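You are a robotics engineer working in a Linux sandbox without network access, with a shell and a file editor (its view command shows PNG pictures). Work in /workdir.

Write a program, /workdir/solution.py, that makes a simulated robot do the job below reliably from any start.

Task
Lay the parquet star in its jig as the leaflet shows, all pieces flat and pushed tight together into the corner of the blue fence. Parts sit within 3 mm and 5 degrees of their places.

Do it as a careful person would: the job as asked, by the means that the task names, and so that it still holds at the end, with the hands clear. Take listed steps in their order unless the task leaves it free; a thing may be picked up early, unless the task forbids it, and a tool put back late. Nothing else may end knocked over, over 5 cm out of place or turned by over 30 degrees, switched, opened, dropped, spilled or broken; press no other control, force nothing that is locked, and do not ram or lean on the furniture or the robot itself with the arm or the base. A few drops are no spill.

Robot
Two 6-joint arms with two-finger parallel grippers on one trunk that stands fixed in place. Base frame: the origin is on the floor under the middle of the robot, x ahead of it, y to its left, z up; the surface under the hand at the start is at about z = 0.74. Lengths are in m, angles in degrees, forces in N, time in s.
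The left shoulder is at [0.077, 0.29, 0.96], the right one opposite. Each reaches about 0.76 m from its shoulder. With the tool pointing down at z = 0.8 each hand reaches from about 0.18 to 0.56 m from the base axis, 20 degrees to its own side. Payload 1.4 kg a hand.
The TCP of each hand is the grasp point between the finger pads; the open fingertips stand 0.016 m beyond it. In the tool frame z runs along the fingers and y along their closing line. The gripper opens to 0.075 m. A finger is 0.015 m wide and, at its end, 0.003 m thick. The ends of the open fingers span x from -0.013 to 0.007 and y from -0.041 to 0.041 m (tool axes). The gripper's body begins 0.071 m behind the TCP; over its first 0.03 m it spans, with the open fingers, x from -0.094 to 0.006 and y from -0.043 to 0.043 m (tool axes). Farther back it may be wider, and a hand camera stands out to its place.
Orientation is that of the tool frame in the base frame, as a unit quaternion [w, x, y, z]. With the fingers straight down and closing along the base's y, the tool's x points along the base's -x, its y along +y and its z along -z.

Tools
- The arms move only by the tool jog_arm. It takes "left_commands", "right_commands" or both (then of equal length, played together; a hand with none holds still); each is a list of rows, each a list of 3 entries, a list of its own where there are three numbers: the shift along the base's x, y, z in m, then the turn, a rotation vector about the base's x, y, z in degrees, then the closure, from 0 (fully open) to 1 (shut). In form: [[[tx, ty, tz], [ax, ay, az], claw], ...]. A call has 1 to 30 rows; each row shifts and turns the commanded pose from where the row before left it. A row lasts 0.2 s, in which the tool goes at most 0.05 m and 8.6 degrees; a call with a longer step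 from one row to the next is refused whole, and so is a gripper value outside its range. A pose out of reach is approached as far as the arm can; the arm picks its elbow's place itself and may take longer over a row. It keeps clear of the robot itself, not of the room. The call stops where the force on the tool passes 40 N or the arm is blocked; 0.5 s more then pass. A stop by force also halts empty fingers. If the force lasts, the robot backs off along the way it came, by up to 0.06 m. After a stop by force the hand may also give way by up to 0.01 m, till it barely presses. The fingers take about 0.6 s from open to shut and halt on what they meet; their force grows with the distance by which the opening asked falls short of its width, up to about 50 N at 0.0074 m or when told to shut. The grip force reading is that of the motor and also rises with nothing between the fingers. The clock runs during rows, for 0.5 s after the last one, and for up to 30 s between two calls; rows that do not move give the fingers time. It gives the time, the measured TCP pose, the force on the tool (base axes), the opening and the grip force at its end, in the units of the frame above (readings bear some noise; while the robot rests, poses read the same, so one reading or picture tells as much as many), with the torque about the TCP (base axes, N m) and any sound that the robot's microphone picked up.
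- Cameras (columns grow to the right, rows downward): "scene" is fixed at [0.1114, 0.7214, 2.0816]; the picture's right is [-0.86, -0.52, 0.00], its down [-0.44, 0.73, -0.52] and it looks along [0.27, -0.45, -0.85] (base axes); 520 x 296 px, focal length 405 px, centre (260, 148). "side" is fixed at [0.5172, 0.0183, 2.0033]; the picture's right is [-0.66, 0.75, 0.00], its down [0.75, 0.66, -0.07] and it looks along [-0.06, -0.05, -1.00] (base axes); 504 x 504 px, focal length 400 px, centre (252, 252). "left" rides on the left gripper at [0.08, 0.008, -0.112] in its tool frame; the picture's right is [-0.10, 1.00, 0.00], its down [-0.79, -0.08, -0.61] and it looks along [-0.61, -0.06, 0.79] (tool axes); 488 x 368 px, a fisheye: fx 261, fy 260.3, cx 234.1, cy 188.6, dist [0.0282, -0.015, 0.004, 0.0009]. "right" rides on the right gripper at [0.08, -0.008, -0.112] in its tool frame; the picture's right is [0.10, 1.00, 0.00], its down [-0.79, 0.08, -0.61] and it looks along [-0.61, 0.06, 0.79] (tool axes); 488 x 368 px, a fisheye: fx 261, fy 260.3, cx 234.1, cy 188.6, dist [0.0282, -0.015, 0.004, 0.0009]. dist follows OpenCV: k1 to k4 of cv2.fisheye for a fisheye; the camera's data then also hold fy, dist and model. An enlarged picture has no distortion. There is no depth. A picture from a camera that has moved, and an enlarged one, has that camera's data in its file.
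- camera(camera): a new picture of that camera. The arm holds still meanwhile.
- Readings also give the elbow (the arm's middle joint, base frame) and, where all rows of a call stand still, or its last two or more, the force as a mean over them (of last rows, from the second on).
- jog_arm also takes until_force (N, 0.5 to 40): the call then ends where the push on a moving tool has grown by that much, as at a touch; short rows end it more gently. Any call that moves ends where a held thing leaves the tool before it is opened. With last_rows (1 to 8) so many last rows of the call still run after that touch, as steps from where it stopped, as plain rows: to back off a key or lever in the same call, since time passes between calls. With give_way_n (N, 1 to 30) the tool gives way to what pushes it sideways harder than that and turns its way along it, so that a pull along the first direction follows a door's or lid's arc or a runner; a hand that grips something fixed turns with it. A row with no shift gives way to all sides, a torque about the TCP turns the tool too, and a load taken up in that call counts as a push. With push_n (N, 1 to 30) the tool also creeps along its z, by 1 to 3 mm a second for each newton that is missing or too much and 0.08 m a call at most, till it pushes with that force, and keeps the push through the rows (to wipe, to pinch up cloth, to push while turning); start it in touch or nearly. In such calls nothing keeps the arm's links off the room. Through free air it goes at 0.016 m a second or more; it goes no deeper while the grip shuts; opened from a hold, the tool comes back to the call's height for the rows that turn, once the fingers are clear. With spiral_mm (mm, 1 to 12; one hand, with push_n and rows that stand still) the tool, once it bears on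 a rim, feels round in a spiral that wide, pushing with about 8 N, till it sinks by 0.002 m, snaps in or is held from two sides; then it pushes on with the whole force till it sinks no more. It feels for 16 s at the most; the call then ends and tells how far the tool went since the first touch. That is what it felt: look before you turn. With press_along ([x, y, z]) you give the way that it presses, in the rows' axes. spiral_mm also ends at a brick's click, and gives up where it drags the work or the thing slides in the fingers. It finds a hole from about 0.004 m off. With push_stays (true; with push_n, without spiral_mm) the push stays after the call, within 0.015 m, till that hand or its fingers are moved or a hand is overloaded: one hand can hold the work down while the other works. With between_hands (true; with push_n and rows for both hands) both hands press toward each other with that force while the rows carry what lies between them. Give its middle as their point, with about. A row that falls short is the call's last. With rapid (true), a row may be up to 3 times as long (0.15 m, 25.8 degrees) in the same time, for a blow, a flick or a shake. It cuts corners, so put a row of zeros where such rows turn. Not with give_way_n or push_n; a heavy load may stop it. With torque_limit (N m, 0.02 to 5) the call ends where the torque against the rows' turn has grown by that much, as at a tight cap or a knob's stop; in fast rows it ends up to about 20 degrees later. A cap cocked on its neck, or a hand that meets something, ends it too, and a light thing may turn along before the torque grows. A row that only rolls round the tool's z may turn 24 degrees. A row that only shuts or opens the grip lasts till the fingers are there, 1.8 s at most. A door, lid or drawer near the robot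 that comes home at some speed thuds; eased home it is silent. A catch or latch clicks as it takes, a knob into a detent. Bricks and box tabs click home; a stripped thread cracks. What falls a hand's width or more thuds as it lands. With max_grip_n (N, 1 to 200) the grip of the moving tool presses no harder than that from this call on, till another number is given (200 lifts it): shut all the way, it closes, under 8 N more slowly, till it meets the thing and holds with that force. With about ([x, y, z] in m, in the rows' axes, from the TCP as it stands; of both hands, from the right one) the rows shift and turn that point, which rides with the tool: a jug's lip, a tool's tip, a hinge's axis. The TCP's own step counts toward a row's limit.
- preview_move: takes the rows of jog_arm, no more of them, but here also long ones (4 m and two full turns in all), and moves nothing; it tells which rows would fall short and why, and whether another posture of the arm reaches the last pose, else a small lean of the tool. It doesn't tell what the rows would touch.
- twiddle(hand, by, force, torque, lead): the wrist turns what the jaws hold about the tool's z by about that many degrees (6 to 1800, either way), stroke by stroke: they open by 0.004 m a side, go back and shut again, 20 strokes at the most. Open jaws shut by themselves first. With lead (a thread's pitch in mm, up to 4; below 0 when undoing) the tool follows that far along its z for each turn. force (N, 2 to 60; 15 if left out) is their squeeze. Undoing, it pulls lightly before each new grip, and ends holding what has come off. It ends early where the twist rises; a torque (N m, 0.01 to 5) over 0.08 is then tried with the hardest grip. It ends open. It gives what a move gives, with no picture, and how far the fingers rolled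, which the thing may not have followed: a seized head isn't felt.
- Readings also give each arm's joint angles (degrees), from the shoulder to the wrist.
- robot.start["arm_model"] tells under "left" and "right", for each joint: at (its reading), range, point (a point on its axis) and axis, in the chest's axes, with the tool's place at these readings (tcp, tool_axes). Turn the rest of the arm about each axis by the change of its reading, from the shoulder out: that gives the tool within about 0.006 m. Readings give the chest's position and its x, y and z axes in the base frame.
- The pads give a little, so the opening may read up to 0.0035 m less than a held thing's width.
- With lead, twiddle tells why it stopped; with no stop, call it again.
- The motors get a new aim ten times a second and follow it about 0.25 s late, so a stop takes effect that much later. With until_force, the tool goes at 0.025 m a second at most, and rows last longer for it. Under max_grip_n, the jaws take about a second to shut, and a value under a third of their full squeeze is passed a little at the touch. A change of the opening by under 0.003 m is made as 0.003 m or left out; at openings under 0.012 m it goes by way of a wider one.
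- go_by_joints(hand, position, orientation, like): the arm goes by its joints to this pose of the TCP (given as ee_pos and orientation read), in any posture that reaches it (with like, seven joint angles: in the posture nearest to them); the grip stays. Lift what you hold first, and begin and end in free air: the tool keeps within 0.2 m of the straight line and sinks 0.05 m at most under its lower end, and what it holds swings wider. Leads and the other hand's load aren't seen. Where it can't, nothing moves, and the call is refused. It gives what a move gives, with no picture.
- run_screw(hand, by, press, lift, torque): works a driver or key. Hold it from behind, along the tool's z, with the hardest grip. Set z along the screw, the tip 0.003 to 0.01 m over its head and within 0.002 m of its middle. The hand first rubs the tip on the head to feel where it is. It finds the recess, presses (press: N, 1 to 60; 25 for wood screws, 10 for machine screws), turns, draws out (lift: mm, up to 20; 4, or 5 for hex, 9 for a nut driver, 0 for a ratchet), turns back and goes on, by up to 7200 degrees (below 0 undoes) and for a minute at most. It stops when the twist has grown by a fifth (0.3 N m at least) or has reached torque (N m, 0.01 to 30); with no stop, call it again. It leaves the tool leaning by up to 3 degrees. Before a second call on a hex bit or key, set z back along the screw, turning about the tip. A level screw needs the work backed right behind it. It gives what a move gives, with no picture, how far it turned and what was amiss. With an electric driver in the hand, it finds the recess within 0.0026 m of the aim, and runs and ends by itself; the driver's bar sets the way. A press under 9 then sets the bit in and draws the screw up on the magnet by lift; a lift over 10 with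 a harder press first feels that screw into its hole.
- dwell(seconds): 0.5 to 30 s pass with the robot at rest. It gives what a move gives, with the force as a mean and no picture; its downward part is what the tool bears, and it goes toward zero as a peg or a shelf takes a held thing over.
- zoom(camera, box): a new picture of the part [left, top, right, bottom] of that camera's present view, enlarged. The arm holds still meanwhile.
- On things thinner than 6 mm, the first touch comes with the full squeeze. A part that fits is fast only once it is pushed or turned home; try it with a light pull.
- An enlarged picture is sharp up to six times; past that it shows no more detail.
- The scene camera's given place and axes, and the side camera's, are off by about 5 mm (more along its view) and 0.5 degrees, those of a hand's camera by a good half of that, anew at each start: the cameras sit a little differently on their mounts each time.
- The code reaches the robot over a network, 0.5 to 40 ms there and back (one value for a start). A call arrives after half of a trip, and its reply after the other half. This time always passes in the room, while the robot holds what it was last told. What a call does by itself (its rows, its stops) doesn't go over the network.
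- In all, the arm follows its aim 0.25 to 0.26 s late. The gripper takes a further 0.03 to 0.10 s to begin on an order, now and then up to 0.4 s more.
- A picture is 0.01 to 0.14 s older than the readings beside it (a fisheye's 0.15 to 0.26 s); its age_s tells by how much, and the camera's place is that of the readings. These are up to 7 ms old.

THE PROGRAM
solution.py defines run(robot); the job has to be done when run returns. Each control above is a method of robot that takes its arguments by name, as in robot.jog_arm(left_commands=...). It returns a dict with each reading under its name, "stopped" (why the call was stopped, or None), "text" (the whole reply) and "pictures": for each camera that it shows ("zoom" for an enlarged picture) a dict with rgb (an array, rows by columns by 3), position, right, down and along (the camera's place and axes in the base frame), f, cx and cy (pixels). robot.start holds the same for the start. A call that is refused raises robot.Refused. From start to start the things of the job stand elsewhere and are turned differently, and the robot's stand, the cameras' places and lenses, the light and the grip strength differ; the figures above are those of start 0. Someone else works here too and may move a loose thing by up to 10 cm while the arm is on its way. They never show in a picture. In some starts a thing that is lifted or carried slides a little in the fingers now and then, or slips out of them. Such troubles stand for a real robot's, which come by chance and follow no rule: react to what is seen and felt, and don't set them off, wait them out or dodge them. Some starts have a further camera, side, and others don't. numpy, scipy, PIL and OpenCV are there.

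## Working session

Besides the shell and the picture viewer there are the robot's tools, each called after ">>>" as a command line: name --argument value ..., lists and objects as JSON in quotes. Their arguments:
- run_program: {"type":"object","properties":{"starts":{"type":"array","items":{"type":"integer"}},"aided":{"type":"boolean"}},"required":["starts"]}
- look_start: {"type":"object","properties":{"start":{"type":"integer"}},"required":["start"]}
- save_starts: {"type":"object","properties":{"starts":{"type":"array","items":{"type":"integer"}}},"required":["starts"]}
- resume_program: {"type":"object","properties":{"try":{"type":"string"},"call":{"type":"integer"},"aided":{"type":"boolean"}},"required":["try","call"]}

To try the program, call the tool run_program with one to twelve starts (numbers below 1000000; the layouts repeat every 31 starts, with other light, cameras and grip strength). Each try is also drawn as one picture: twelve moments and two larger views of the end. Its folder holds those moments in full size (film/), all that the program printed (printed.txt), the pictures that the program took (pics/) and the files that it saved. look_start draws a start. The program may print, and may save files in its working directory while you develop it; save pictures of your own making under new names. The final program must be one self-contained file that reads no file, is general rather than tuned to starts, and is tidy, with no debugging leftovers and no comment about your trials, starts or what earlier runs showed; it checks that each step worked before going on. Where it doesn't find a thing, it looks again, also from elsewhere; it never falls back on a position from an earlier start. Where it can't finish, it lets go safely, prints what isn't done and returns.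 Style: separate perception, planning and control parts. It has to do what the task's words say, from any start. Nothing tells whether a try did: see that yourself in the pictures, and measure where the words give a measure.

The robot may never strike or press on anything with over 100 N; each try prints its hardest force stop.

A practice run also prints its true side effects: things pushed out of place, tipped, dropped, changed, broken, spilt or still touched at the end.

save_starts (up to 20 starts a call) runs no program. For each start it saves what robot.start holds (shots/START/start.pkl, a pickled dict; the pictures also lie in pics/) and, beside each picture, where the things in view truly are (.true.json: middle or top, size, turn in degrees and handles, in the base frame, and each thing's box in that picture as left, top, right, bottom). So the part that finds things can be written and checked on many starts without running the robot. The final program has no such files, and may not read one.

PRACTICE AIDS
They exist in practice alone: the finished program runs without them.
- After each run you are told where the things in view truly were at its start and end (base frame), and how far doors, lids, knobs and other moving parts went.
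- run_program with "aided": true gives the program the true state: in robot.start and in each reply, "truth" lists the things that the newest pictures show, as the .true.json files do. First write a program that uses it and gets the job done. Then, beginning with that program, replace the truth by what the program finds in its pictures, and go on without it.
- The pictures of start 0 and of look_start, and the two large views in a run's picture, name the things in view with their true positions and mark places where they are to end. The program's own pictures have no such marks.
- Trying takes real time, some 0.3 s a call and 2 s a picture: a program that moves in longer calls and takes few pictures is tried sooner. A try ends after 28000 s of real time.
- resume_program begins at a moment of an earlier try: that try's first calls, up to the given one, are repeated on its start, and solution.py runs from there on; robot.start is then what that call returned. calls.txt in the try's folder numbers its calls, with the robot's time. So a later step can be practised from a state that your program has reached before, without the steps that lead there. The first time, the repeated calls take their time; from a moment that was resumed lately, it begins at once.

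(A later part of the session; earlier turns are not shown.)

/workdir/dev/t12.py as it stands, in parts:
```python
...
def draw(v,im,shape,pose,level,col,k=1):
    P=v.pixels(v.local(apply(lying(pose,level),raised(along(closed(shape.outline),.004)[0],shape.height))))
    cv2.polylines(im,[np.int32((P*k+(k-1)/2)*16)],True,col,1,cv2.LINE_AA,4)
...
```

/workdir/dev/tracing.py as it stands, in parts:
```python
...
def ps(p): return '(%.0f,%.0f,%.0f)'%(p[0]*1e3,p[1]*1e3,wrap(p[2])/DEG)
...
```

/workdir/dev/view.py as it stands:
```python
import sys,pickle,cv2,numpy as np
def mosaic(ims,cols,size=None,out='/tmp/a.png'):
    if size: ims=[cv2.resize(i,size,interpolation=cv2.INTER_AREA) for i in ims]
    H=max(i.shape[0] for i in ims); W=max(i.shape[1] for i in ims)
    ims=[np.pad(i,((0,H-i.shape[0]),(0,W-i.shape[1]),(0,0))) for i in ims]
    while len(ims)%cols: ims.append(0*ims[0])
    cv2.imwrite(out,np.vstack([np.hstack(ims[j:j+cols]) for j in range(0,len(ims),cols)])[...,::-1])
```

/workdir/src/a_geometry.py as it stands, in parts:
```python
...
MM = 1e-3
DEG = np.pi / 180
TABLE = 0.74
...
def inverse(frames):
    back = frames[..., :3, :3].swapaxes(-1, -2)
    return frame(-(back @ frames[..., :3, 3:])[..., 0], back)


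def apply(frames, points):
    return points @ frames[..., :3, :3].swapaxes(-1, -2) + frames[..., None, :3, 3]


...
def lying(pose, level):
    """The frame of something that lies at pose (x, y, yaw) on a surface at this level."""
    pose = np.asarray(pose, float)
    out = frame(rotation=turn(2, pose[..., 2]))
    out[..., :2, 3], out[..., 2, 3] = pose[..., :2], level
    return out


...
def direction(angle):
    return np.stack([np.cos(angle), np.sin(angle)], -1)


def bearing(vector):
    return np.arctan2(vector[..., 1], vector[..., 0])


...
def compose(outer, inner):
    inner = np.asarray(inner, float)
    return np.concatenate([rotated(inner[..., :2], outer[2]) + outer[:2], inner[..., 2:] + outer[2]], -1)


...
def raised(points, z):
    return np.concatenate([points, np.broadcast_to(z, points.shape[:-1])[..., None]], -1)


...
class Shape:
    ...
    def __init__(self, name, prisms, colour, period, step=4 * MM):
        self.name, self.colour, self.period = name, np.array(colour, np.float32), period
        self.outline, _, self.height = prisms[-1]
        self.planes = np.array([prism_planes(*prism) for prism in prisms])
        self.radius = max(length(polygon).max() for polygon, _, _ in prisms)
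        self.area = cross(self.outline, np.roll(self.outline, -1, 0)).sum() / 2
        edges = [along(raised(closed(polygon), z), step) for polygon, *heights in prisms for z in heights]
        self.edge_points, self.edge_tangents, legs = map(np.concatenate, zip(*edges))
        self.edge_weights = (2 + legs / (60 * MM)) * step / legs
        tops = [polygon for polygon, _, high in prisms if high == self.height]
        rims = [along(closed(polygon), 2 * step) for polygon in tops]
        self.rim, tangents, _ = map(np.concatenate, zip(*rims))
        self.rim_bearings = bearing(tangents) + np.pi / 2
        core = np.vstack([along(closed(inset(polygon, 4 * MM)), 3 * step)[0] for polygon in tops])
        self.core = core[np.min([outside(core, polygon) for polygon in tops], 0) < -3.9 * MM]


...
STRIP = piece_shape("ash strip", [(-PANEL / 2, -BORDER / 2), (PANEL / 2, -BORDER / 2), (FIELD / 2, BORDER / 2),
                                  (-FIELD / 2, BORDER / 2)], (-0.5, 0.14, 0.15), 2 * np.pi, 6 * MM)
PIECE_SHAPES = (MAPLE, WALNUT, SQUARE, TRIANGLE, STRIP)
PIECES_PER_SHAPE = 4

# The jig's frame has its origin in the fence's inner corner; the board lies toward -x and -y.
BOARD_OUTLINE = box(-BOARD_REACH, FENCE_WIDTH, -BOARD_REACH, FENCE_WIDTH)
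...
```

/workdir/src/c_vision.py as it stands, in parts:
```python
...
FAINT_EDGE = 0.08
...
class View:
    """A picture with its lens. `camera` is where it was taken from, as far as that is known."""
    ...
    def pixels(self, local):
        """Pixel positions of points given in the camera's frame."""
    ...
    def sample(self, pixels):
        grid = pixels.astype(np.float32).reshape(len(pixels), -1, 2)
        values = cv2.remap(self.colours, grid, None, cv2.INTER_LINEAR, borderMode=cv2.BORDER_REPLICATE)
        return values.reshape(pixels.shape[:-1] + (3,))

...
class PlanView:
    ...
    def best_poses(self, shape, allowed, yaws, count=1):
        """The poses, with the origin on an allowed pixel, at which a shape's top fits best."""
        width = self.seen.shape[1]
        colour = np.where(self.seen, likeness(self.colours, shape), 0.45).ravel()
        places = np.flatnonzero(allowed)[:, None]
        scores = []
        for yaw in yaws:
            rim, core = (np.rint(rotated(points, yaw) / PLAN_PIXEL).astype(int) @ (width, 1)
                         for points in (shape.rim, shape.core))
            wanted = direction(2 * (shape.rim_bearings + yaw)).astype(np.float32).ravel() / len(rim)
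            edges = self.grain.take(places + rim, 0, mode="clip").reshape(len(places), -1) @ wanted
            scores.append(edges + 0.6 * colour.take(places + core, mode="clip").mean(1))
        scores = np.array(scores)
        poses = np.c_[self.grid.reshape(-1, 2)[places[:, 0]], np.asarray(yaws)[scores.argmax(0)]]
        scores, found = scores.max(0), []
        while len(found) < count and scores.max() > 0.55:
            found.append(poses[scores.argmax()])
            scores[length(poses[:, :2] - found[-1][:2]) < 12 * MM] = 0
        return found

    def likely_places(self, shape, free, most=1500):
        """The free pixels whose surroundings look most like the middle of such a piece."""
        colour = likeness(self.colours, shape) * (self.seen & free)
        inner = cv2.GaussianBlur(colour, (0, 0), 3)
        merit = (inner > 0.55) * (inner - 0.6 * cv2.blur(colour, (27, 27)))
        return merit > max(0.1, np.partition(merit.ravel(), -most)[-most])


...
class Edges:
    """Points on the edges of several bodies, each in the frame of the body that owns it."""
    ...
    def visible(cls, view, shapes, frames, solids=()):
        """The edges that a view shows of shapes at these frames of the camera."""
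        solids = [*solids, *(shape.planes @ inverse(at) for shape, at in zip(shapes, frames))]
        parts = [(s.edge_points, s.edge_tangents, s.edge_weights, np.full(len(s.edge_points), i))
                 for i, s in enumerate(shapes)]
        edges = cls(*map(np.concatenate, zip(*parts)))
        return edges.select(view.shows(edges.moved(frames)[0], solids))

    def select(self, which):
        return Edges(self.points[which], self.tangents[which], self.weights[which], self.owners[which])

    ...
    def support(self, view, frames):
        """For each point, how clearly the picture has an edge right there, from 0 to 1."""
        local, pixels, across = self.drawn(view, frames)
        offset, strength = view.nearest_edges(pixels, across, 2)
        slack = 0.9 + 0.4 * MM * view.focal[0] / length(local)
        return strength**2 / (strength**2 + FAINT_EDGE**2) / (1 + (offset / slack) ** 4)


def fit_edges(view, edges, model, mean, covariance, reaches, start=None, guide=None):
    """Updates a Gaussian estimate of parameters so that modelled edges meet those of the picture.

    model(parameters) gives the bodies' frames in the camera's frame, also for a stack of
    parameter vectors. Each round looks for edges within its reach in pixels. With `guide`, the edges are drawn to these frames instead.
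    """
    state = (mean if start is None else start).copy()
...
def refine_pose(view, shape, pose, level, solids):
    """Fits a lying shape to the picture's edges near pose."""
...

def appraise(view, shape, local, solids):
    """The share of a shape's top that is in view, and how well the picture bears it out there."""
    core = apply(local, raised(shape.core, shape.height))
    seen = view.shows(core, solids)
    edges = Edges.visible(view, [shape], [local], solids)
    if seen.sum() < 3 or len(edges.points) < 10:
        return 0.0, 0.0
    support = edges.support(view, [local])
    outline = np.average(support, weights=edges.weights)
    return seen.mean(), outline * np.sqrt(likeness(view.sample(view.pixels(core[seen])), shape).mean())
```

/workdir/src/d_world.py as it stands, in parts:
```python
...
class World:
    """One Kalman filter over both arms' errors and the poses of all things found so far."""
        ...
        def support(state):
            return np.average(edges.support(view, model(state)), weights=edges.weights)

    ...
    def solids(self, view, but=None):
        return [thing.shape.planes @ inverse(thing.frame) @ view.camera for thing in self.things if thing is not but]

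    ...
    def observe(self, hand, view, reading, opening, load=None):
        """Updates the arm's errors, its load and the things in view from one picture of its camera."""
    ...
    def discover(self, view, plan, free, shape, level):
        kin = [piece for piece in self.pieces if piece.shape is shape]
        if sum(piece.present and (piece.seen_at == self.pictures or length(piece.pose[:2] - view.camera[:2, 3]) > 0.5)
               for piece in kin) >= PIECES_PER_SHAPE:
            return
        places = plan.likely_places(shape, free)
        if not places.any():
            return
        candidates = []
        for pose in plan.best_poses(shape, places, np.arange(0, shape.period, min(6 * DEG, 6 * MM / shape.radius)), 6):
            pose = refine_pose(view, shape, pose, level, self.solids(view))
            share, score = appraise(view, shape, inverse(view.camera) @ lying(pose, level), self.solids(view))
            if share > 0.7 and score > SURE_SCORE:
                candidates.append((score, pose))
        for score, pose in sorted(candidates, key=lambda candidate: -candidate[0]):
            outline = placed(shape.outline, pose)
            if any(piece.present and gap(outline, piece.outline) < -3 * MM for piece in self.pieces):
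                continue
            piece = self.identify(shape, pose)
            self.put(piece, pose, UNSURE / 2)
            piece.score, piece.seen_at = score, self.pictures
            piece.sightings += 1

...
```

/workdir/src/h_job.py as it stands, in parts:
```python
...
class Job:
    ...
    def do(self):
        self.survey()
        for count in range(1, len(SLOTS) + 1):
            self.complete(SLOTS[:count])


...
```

View /tmp/a.png

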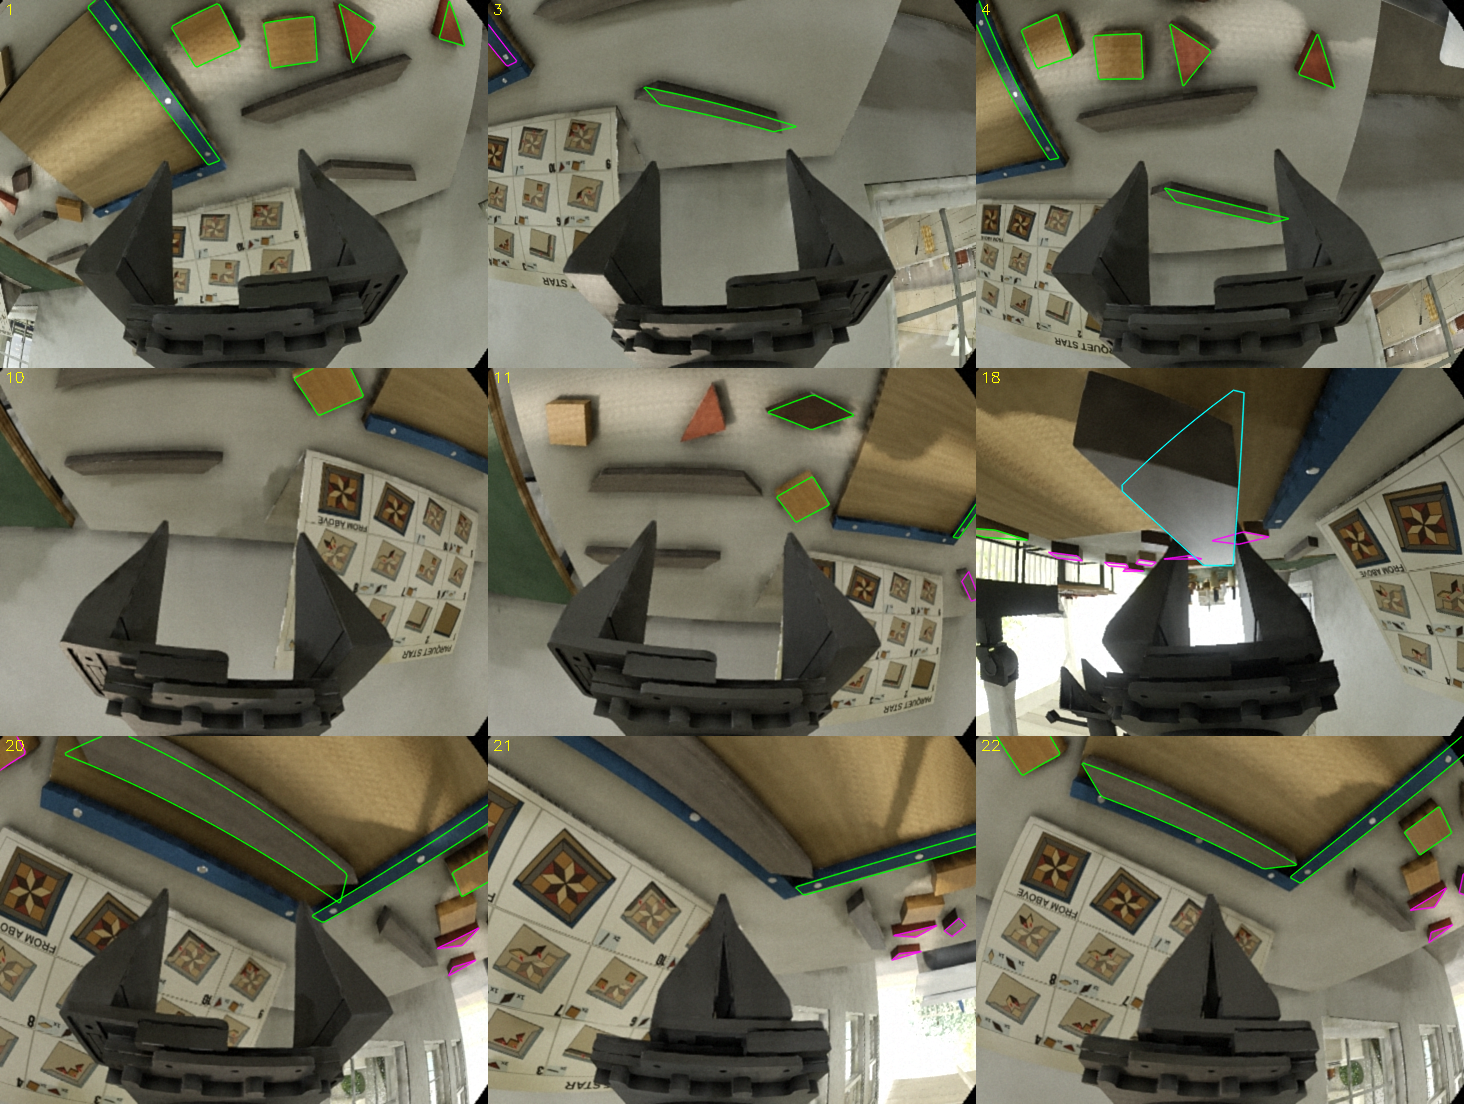

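```bash
cd /workdir; python - <<'E'
s=open('src/a_geometry.py').read()
s=s.replace('''        self.rim, tangents, _ = map(np.concatenate, zip(*rims))
        self.rim_bearings = bearing(tangents) + np.pi / 2
''','''        self.rim, tangents, legs = map(np.concatenate, zip(*rims))
        self.rim_bearings, self.rim_weights = bearing(tangents) + np.pi / 2, 1 + 80 * MM / legs
''')
s=s.replace("PIECES_PER_SHAPE = 4\n","PIECES_PER_SHAPE = 4\nHALF_TURN = np.array([0, 0, np.pi])\n")
open('src/a_geometry.py','w').write(s)
s=open('src/c_vision.py').read()
s=s.replace('''            wanted = direction(2 * (shape.rim_bearings + yaw)).astype(np.float32).ravel() / len(rim)
''','''            wanted = direction(2 * (shape.rim_bearings + yaw)) * shape.rim_weights[:, None] / shape.rim_weights.sum()
            wanted = wanted.astype(np.float32).ravel()
''')
s=s.replace('''        return strength**2 / (strength**2 + FAINT_EDGE**2) / (1 + (offset / slack) ** 4)
''','''        return strength**2 / (strength**2 + FAINT_EDGE**2) / (1 + (offset / slack) ** 4)

    def rate(self, view, frames):
        """The mean support of one body's edges at each of many frames."""
        count = len(self.points)
        copies = self.select(np.tile(np.arange(count), len(frames)))
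        copies.owners = np.repeat(np.arange(len(frames)), count)
        return copies.support(view, frames).reshape(len(frames), count) @ self.weights / self.weights.sum()
''')
s=s.replace('''def appraise(view''','''def slide_strip(view, pose, level, solids, reach):
    """Shifts a strip along its length to where its ends show best; gives how well they do."""
    edges = Edges.visible(view, [STRIP], [inverse(view.camera) @ lying(pose, level)], solids)
    ends = edges.select(abs(edges.tangents[:, 1]) > 0.5)
    if len(ends.points) < 4:
        return pose, 0.0
    poses = compose(pose, np.outer(np.arange(-reach, reach, 1.5 * MM), (1, 0, 0)))
    rates = ends.rate(view, inverse(view.camera) @ lying(poses, level))
    return poses[rates.argmax()], rates.max()


def fit_piece(view, shape, pose, level, solids):
    """Like refine_pose, but a strip may also lie farther along or the other way round."""
    pose = refine_pose(view, shape, pose, level, solids)
    if shape is not STRIP:
        return pose
    pose, _ = max((slide_strip(view, pose + flip * HALF_TURN, level, solids, 45 * MM) for flip in (0, 1)), key=lambda fit: fit[1])
    return refine_pose(view, shape, pose, level, solids)


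def appraise(view''')
open('src/c_vision.py','w').write(s)
s=open('src/d_world.py').read()
s=s.replace('''            pose = refine_pose(view, shape, pose, level, self.solids(view))
            share, score''','''            pose = fit_piece(view, shape, pose, level, self.solids(view))
            share, score''')
open('src/d_world.py','w').write(s)
E
cat > dev/rp.py <<'E'
# replay helpers for snapshots
import sys; sys.path[:0]=['/workdir/src','/workdir/dev']
from tracing import *
from t12 import draw
from view import mosaic
def snap(run,n):
    W,hand,pic,reading,opening,load=pickle.load(open('/workdir/runs/%s/snap/%03d.pkl'%(run,n),'rb')); pic['rgb']=cv2.imdecode(pic['rgb'],1)
    v=View(pic); v.rgb=pic['rgb']; return W,hand,v,reading,opening,load
def annotate(W,v,k=1):
    im=cv2.resize(v.rgb,None,fx=k,fy=k,interpolation=cv2.INTER_CUBIC)
    for p in W.things: draw(v,im,p.shape,p.pose,p.level,(0,255,0) if p.seen_at==W.pictures else (255,0,255),k)
    return im
E
cat > dev/t27.py <<'E'
from rp import *
ims=[]
for n in (1,3,4,10,11,13):
    W,h,v,r,o,l=snap('016_start0',n); W.pieces=[p for p in W.pieces if p.shape is not STRIP]
    def disc(self,view,plan,free,shape,level):
        if shape is not STRIP or level!=TABLE: return
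        places=plan.likely_places(shape,free)
        for pose in plan.best_poses(shape,places,np.arange(0,shape.period,3*DEG),6):
            p=fit_piece(view,shape,pose,level,self.solids(view)); L=inverse(view.camera)@lying(p,level); a=appraise(view,shape,L,self.solids(view))
            E=Edges.visible(view,[shape],[L],self.solids(view)); s=E.support(view,[L]); end=abs(E.tangents[:,1])>.5; top=E.points[:,2]>.01
            c=view.sample(view.pixels(apply(L,raised(shape.core,.019))))
            print(n,ps(pose),ps(p),np.round(a,2).tolist(),'long top/bot, end top/bot',[round(float(s[m].mean()),2) if m.any() else None for m in(~end&top,~end&~top,end&top,end&~top)],np.median(c,0).astype(float).round(2).tolist())
            if a[1]>.5: draw(view,view.rgb,shape,p,level,(0,255,255))
    World.discover=disc; W.observe(h,v,r,o,l); ims.append(v.rgb)
mosaic(ims,3)
E
cd dev; python t27.py
```

```text
1 (558,301,-90) (557,274,-90) [1.0, 0.8] long top/bot, end top/bot [0.86, 0.95, 0.56, None] [-0.46, 0.11, 0.13]
1 (496,117,-3) (528,115,176) [1.0, 0.26] long top/bot, end top/bot [0.43, 0.06, 0.33, None] [-0.12, 0.06, 0.05]
1 (556,317,-90) (557,274,-90) [1.0, 0.8] long top/bot, end top/bot [0.86, 0.95, 0.55, None] [-0.46, 0.11, 0.13]
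1 (470,109,0) (454,111,180) [0.92, 0.3] long top/bot, end top/bot [0.52, 0.1, 0.35, None] [-0.43, 0.09, 0.14]
1 (482,109,0) (452,111,180) [0.92, 0.28] long top/bot, end top/bot [0.52, 0.07, 0.29, None] [-0.45, 0.09, 0.14]
1 (556,329,90) (557,352,-90) [1.0, 0.46] long top/bot, end top/bot [0.57, 0.66, 0.22, None] [-0.43, 0.08, 0.09]
3 (798,409,60) (811,436,62) [1.0, 0.31] long top/bot, end top/bot [0.41, 0.38, 0.18, 0.5] [-0.06, 0.02, 0.03]
3 (688,59,84) (684,30,-96) [0.77, 0.32] long top/bot, end top/bot [0.5, 0.06, 0.34, 0.03] [-0.19, 0.03, 0.08]
3 (772,179,156) (813,160,156) [1.0, 0.32] long top/bot, end top/bot [0.47, 0.2, 0.26, 0.3] [-0.29, 0.03, 0.08]
3 (784,173,156) (802,165,-24) [1.0, 0.3] long top/bot, end top/bot [0.49, 0.18, 0.25, 0.19] [-0.26, 0.03, 0.09]
3 (756,185,156) (790,170,-24) [1.0, 0.28] long top/bot, end top/bot [0.46, 0.17, 0.25, 0.06] [-0.25, 0.03, 0.08]
3 (642,23,96) (638,-3,-89) [0.46, 0.3] long top/bot, end top/bot [0.44, 0.39, 0.41, 0.06] [-0.13, 0.03, 0.08]
4 (440,121,174) (415,124,175) [0.69, 0.33] long top/bot, end top/bot [0.45, 0.14, 0.54, None] [-0.49, 0.09, 0.2]
4 (452,123,174) (445,122,175) [0.81, 0.32] long top/bot, end top/bot [0.42, 0.13, 0.6, None] [-0.54, 0.08, 0.16]
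4 (428,121,174) (401,125,174) [0.65, 0.34] long top/bot, end top/bot [0.41, 0.11, 0.66, None] [-0.5, 0.1, 0.19]
4 (736,301,63) (754,334,62) [1.0, 0.82] long top/bot, end top/bot [0.9, 0.97, 0.8, 0.59] [-0.49, 0.11, 0.13]
4 (500,127,3) (469,127,-178) [0.92, 0.31] long top/bot, end top/bot [0.46, 0.09, 0.33, None] [-0.38, 0.07, 0.16]
4 (728,287,63) (753,333,62) [1.0, 0.83] long top/bot, end top/bot [0.9, 0.97, 0.82, 0.56] [-0.49, 0.11, 0.12]
10 (642,-100,-90) (642,-136,91) [1.0, 0.23] long top/bot, end top/bot [0.27, 0.22, 0.1, 0.42] [-0.18, 0.03, 0.08]
10 (642,-88,-90) (642,-136,91) [1.0, 0.23] long top/bot, end top/bot [0.27, 0.22, 0.11, 0.42] [-0.18, 0.03, 0.08]
10 (642,-68,-90) (641,-60,-89) [1.0, 0.31] long top/bot, end top/bot [0.5, None, 0.08, 0.31] [-0.3, 0.03, 0.09]
10 (642,-112,-90) (642,-136,91) [1.0, 0.22] long top/bot, end top/bot [0.26, 0.23, 0.11, 0.42] [-0.18, 0.03, 0.08]
10 (642,-124,-90) (642,-136,91) [1.0, 0.24] long top/bot, end top/bot [0.28, 0.21, 0.11, 0.42] [-0.18, 0.03, 0.09]
10 (642,-52,-90) (640,-44,91) [1.0, 0.31] long top/bot, end top/bot [0.46, None, 0.11, 0.18] [-0.21, 0.03, 0.09]
11 (552,-635,0) (576,-634,180) [1.0, 0.22] long top/bot, end top/bot [0.51, 0.04, 0.21, None] [-0.02, -0.0, -0.07]
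11 (538,-635,0) (576,-634,180) [1.0, 0.22] long top/bot, end top/bot [0.51, 0.04, 0.23, None] [-0.02, -0.0, -0.07]
11 (644,-123,-90) (642,-138,-89) [0.92, 0.14] long top/bot, end top/bot [0.12, 0.1, 0.28, None] [-0.19, 0.01, 0.05]
11 (644,-135,-90) (642,-138,-89) [0.92, 0.15] long top/bot, end top/bot [0.12, 0.24, 0.3, None] [-0.19, 0.01, 0.05]
11 (560,-211,-177) (578,-210,-179) [0.92, 0.28] long top/bot, end top/bot [0.41, 0.1, 0.26, 0.38] [-0.2, 0.04, 0.07]
11 (644,-147,-90) (643,-136,91) [0.92, 0.28] long top/bot, end top/bot [0.35, 0.33, 0.24, 0.18] [-0.2, 0.01, 0.05]
13 (450,-644,0) (417,-644,-179) [1.0, 0.32] long top/bot, end top/bot [0.76, 0.03, 0.23, None] [-0.28, 0.01, -0.05]
13 (462,-644,0) (418,-644,-179) [1.0, 0.33] long top/bot, end top/bot [0.76, 0.03, 0.28, None] [-0.28, 0.01, -0.04]
13 (474,-644,0) (437,-644,1) [1.0, 0.31] long top/bot, end top/bot [0.73, 0.03, 0.2, 0.23] [-0.19, 0.01, -0.04]
13 (486,-644,-180) (449,-643,-179) [0.92, 0.33] long top/bot, end top/bot [0.72, 0.03, 0.19, None] [-0.22, 0.01, -0.04]
13 (578,-372,-87) (581,-420,92) [0.81, 0.81] long top/bot, end top/bot [0.92, 0.96, 0.64, 0.41] [-0.49, 0.11, 0.14]
13 (528,-378,114) (517,-353,-65) [0.81, 0.25] long top/bot, end top/bot [0.34, 0.12, 0.44, None] [-0.35, 0.03, 0.06]
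```

```bash
cd /workdir; ls; wc -l src/*.py dev/tracing.py dev/real.py dev/mock.py dev/rp.py; cat src/a_geometry.py
```

```text
dev
peek.py
pics
runs
shots
solution.py
src
start0
util.py
   280 src/a_geometry.py
   134 src/b_robot.py
   245 src/c_vision.py
   415 src/d_world.py
    96 src/e_slide.py
   433 src/f_plan.py
   129 src/g_control.py
   249 src/h_job.py
    50 dev/tracing.py
    40 dev/real.py
    66 dev/mock.py
    12 dev/rp.py
  2149 total
"""Lays the parquet star in its jig.

The hand cameras find the jig and the twenty pieces and calibrate the arms on the way. Each piece
is then carried to just short of its place, in the leaflet's order, and pushed home with the
fingertips. Every step is looked at afterwards and repeated if it did not work.

Parts: geometry, the robot's shape, perception, planning, control, and the job itself.
"""
import itertools
import os
from dataclasses import dataclass

os.environ.setdefault("OPENBLAS_NUM_THREADS", "1")

import cv2
import numpy as np
from scipy import sparse

cv2.setNumThreads(1)

# ======================================================================================
# Geometry: frames, polygons, the pieces and the pattern
# ======================================================================================

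MM = 1e-3
DEG = np.pi / 180

TABLE = 0.74
BOARD = TABLE + 12 * MM
THICKNESS = 19 * MM
SIDE = 55 * MM
SLANT = SIDE / np.sqrt(2)
BORDER = 28 * MM
FIELD = 2 * SIDE + 2 * SLANT
PANEL = FIELD + 2 * BORDER
PLAY = 0.2 * MM
BOARD_REACH = 264 * MM
FENCE_WIDTH = 20 * MM
FENCE_HEIGHT = 10 * MM


def turn(axis, angle):
    """Rotation matrices about a coordinate axis, for one angle or an array of them."""
    angle = np.asarray(angle, float)
    i, j = (axis + 1) % 3, (axis + 2) % 3
    out = np.zeros(angle.shape + (3, 3))
    out[..., axis, axis] = 1
    out[..., i, i] = out[..., j, j] = np.cos(angle)
    out[..., j, i] = np.sin(angle)
    out[..., i, j] = -out[..., j, i]
    return out


def frame(position=(0, 0, 0), rotation=np.eye(3)):
    position, rotation = np.asarray(position, float), np.asarray(rotation, float)
    out = np.zeros(np.broadcast_shapes(position.shape[:-1], rotation.shape[:-2]) + (4, 4))
    out[..., :3, :3], out[..., :3, 3], out[..., 3, 3] = rotation, position, 1
    return out


def inverse(frames):
    back = frames[..., :3, :3].swapaxes(-1, -2)
    return frame(-(back @ frames[..., :3, 3:])[..., 0], back)


def apply(frames, points):
    return points @ frames[..., :3, :3].swapaxes(-1, -2) + frames[..., None, :3, 3]


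def nudge(twist):
    """The frames that are shifted by the first three numbers and turned a little by the others."""
    return frame(twist[..., :3], turn(0, twist[..., 3]) @ turn(1, twist[..., 4]) @ turn(2, twist[..., 5]))


def rotation_vector(rotation):
    spin = (rotation - rotation.T)[[2, 0, 1], [1, 2, 0]] / 2
    sine = np.linalg.norm(spin)
    return spin * np.arctan2(sine, (np.trace(rotation) - 1) / 2) / max(sine, 1e-12)


def lying(pose, level):
    """The frame of something that lies at pose (x, y, yaw) on a surface at this level."""
    pose = np.asarray(pose, float)
    out = frame(rotation=turn(2, pose[..., 2]))
    out[..., :2, 3], out[..., 2, 3] = pose[..., :2], level
    return out


def flat_pose(frames):
    yaw = np.arctan2(frames[..., 1, 0], frames[..., 0, 0])
    return np.concatenate([frames[..., :2, 3], yaw[..., None]], -1)


def wrap(angle, period=2 * np.pi):
    return (angle + period / 2) % period - period / 2


def direction(angle):
    return np.stack([np.cos(angle), np.sin(angle)], -1)


def bearing(vector):
    return np.arctan2(vector[..., 1], vector[..., 0])


def length(vector):
    return np.sqrt((vector * vector).sum(-1))


def cross(a, b):
    return a[..., 0] * b[..., 1] - a[..., 1] * b[..., 0]


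def rotated(points, angle):
    cos, sin = np.cos(angle), np.sin(angle)
    x, y = points[..., 0], points[..., 1]
    return np.stack([cos * x - sin * y, sin * x + cos * y], -1)


def placed(points, pose):
    """Plane points of a thing's own frame, seen from the frame in which it lies at pose."""
    pose = np.asarray(pose, float)
    return rotated(points, pose[..., None, 2]) + pose[..., None, :2]


def compose(outer, inner):
    inner = np.asarray(inner, float)
    return np.concatenate([rotated(inner[..., :2], outer[2]) + outer[:2], inner[..., 2:] + outer[2]], -1)


def relative(outer, pose):
    pose = np.asarray(pose, float)
    return np.concatenate([rotated(pose[..., :2] - outer[:2], -outer[2]), pose[..., 2:] - outer[2]], -1)


def box(x0, x1, y0, y1):
    return np.array([(x0, y0), (x1, y0), (x1, y1), (x0, y1)], float)


def normals(polygon):
    """Outward normals of an anticlockwise polygon; side i runs from corner i to the next."""
    sides = np.roll(polygon, -1, -2) - polygon
    return sides[..., ::-1] * (1, -1) / length(sides)[..., None]


def outside(points, polygon):
    """How far points lie outside a convex polygon's farthest side line; negative inside."""
    across = normals(polygon)
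    return (points @ across.T - (across * polygon).sum(1)).max(-1)


def gap(a, b):
    """The widest gap between convex polygons along one of their normals; negative on overlap."""
    def one_way(p, q):
        across = normals(p)
        return ((q @ across.swapaxes(-1, -2)).min(-2) - (across * p).sum(-1)).max(-1)
    return np.maximum(one_way(a, b), one_way(b, a))


def least_gap(polygons, others, far=40 * MM):
    """For each quadrilateral its gap to the nearest of the others, up to `far`."""
    flat = polygons.reshape(-1, 4, 2)
    middles = flat.mean(1)
    sizes = length(flat - middles[:, None]).max(1)
    gaps = np.full(len(flat), far)
    for other in others:
        close = outside(middles, other) < gaps + sizes
        gaps[close] = np.minimum(gaps[close], gap(flat[close], other))
    return gaps.reshape(polygons.shape[:-2])


def inset(polygon, by):
    after = normals(polygon)
    before = np.roll(after, 1, 0)
    return polygon - by * (after + before) / (1 + (after * before).sum(1))[:, None]


def along(path, step):
    """Evenly spread points on a polyline, with their tangents and the lengths of their legs."""
    points, tangents, legs = [], [], []
    for start, end in zip(path, path[1:]):
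        leg = length(end - start)
        count = max(int(leg > MM), round(leg / step))
        points += list(start + np.outer((np.arange(count) + 0.5) / count, end - start))
        tangents += [(end - start) / leg] * count
        legs += [leg] * count
    return np.array(points), np.array(tangents), np.array(legs)


def closed(polygon):
    return np.vstack([polygon, polygon[:1]])


def raised(points, z):
    return np.concatenate([points, np.broadcast_to(z, points.shape[:-1])[..., None]], -1)


def prism_planes(polygon, low, high):
    """The six planes (normal, -offset) that bound a prism over a quadrilateral."""
    across = normals(polygon)
    walls = np.c_[across, np.zeros(4), -(across * polygon).sum(1)]
    return np.vstack([walls, (0, 0, 1, -high), (0, 0, -1, low)])


class Shape:
    """A rigid thing made of prisms. The last ones, all equally high, show its colour on top.

    A colour is (brightness, red against green, yellow against blue) in logarithms, with the
    table as zero.
    """

    def __init__(self, name, prisms, colour, period, step=4 * MM):
        self.name, self.colour, self.period = name, np.array(colour, np.float32), period
        self.outline, _, self.height = prisms[-1]
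        self.planes = np.array([prism_planes(*prism) for prism in prisms])
        self.radius = max(length(polygon).max() for polygon, _, _ in prisms)
        self.area = cross(self.outline, np.roll(self.outline, -1, 0)).sum() / 2
        edges = [along(raised(closed(polygon), z), step) for polygon, *heights in prisms for z in heights]
        self.edge_points, self.edge_tangents, legs = map(np.concatenate, zip(*edges))
        self.edge_weights = (2 + legs / (60 * MM)) * step / legs
        tops = [polygon for polygon, _, high in prisms if high == self.height]
        rims = [along(closed(polygon), 2 * step) for polygon in tops]
        self.rim, tangents, legs = map(np.concatenate, zip(*rims))
        self.rim_bearings, self.rim_weights = bearing(tangents) + np.pi / 2, 1 + 80 * MM / legs
        core = np.vstack([along(closed(inset(polygon, 4 * MM)), 3 * step)[0] for polygon in tops])
        self.core = core[np.min([outside(core, polygon) for polygon in tops], 0) < -3.9 * MM]


def piece_shape(name, corners, colour, period, step=4 * MM):
    return Shape(name, [(inset(np.array(corners), PLAY), 0, THICKNESS)], colour, period, step)


LONG, SHORT = SIDE * direction(np.pi / 8)
RHOMB = [(LONG, 0), (0, SHORT), (-LONG, 0), (0, -SHORT)]
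MAPLE = piece_shape("maple diamond", RHOMB, (0.03, 0.24, 0.52), np.pi)
WALNUT = piece_shape("walnut diamond", RHOMB, (-1.0, 0.58, 0.54), np.pi)
SQUARE = piece_shape("oak square", box(-SIDE / 2, SIDE / 2, -SIDE / 2, SIDE / 2), (-0.34, 0.6, 1.13), np.pi / 2)
APEX = 2 * SLANT / 3 - PLAY
TRIANGLE = piece_shape("cherry triangle", [(-SLANT, -SLANT / 3), (SLANT, -SLANT / 3), (PLAY, APEX), (-PLAY, APEX)],
                       (-0.65, 1.43, 1.07), 2 * np.pi)
STRIP = piece_shape("ash strip", [(-PANEL / 2, -BORDER / 2), (PANEL / 2, -BORDER / 2), (FIELD / 2, BORDER / 2),
                                  (-FIELD / 2, BORDER / 2)], (-0.5, 0.14, 0.15), 2 * np.pi, 6 * MM)
PIECE_SHAPES = (MAPLE, WALNUT, SQUARE, TRIANGLE, STRIP)
PIECES_PER_SHAPE = 4
HALF_TURN = np.array([0, 0, np.pi])

# The jig's frame has its origin in the fence's inner corner; the board lies toward -x and -y.
BOARD_OUTLINE = box(-BOARD_REACH, FENCE_WIDTH, -BOARD_REACH, FENCE_WIDTH)
FENCES = (box(0, FENCE_WIDTH, -BOARD_REACH, FENCE_WIDTH), box(-BOARD_REACH, 0, 0, FENCE_WIDTH))
JIG = Shape("jig", [(BOARD_OUTLINE, 0, BOARD - TABLE)]
            + [(fence, BOARD - TABLE, BOARD - TABLE + FENCE_HEIGHT) for fence in FENCES],
            (-0.8, -0.85, -1.0), 2 * np.pi, 8 * MM)

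# The leaflet leans away from the robot; its frame is at the middle of its lower edge.
LEAFLET_WIDTH, LEAFLET_HEIGHT, LEAFLET_SLOPE = 0.42, 0.297, 60 * DEG


class Slot:
    """A piece's place in the pattern, given by its bearing from the star's middle."""

    def __init__(self, shape, degrees, leeway=0.0):
        angle = degrees * DEG
        distance, yaw = {STRIP: ((FIELD + BORDER) / 2, angle + np.pi / 2),
                         TRIANGLE: (FIELD / 2 - SLANT / 3, angle + np.pi / 2),
                         SQUARE: ((FIELD - SIDE) / np.sqrt(2), 0)}.get(shape, (LONG, angle))
        self.shape, self.leeway = shape, leeway
        self.pose = np.r_[(distance * direction(angle) - PANEL / 2) * (1 - PLAY / BORDER), yaw]


# The leaflet's order. The left triangle is left a little out until the two diamonds after it are
# in, since the second of them slides in between it and the first.
SLOTS = [Slot(STRIP, 0), Slot(STRIP, 90),
         Slot(SQUARE, 45), Slot(TRIANGLE, 0), Slot(TRIANGLE, 90, leeway=12 * MM),
         Slot(MAPLE, 22.5), Slot(WALNUT, 67.5),
         Slot(MAPLE, 112.5), Slot(WALNUT, -22.5),
         Slot(SQUARE, -45), Slot(SQUARE, 135),
         Slot(WALNUT, 157.5), Slot(MAPLE, -67.5),
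         Slot(MAPLE, -157.5), Slot(WALNUT, -112.5),
         Slot(SQUARE, -135), Slot(TRIANGLE, -90), Slot(TRIANGLE, 180),
         Slot(STRIP, -90), Slot(STRIP, 180)]
```

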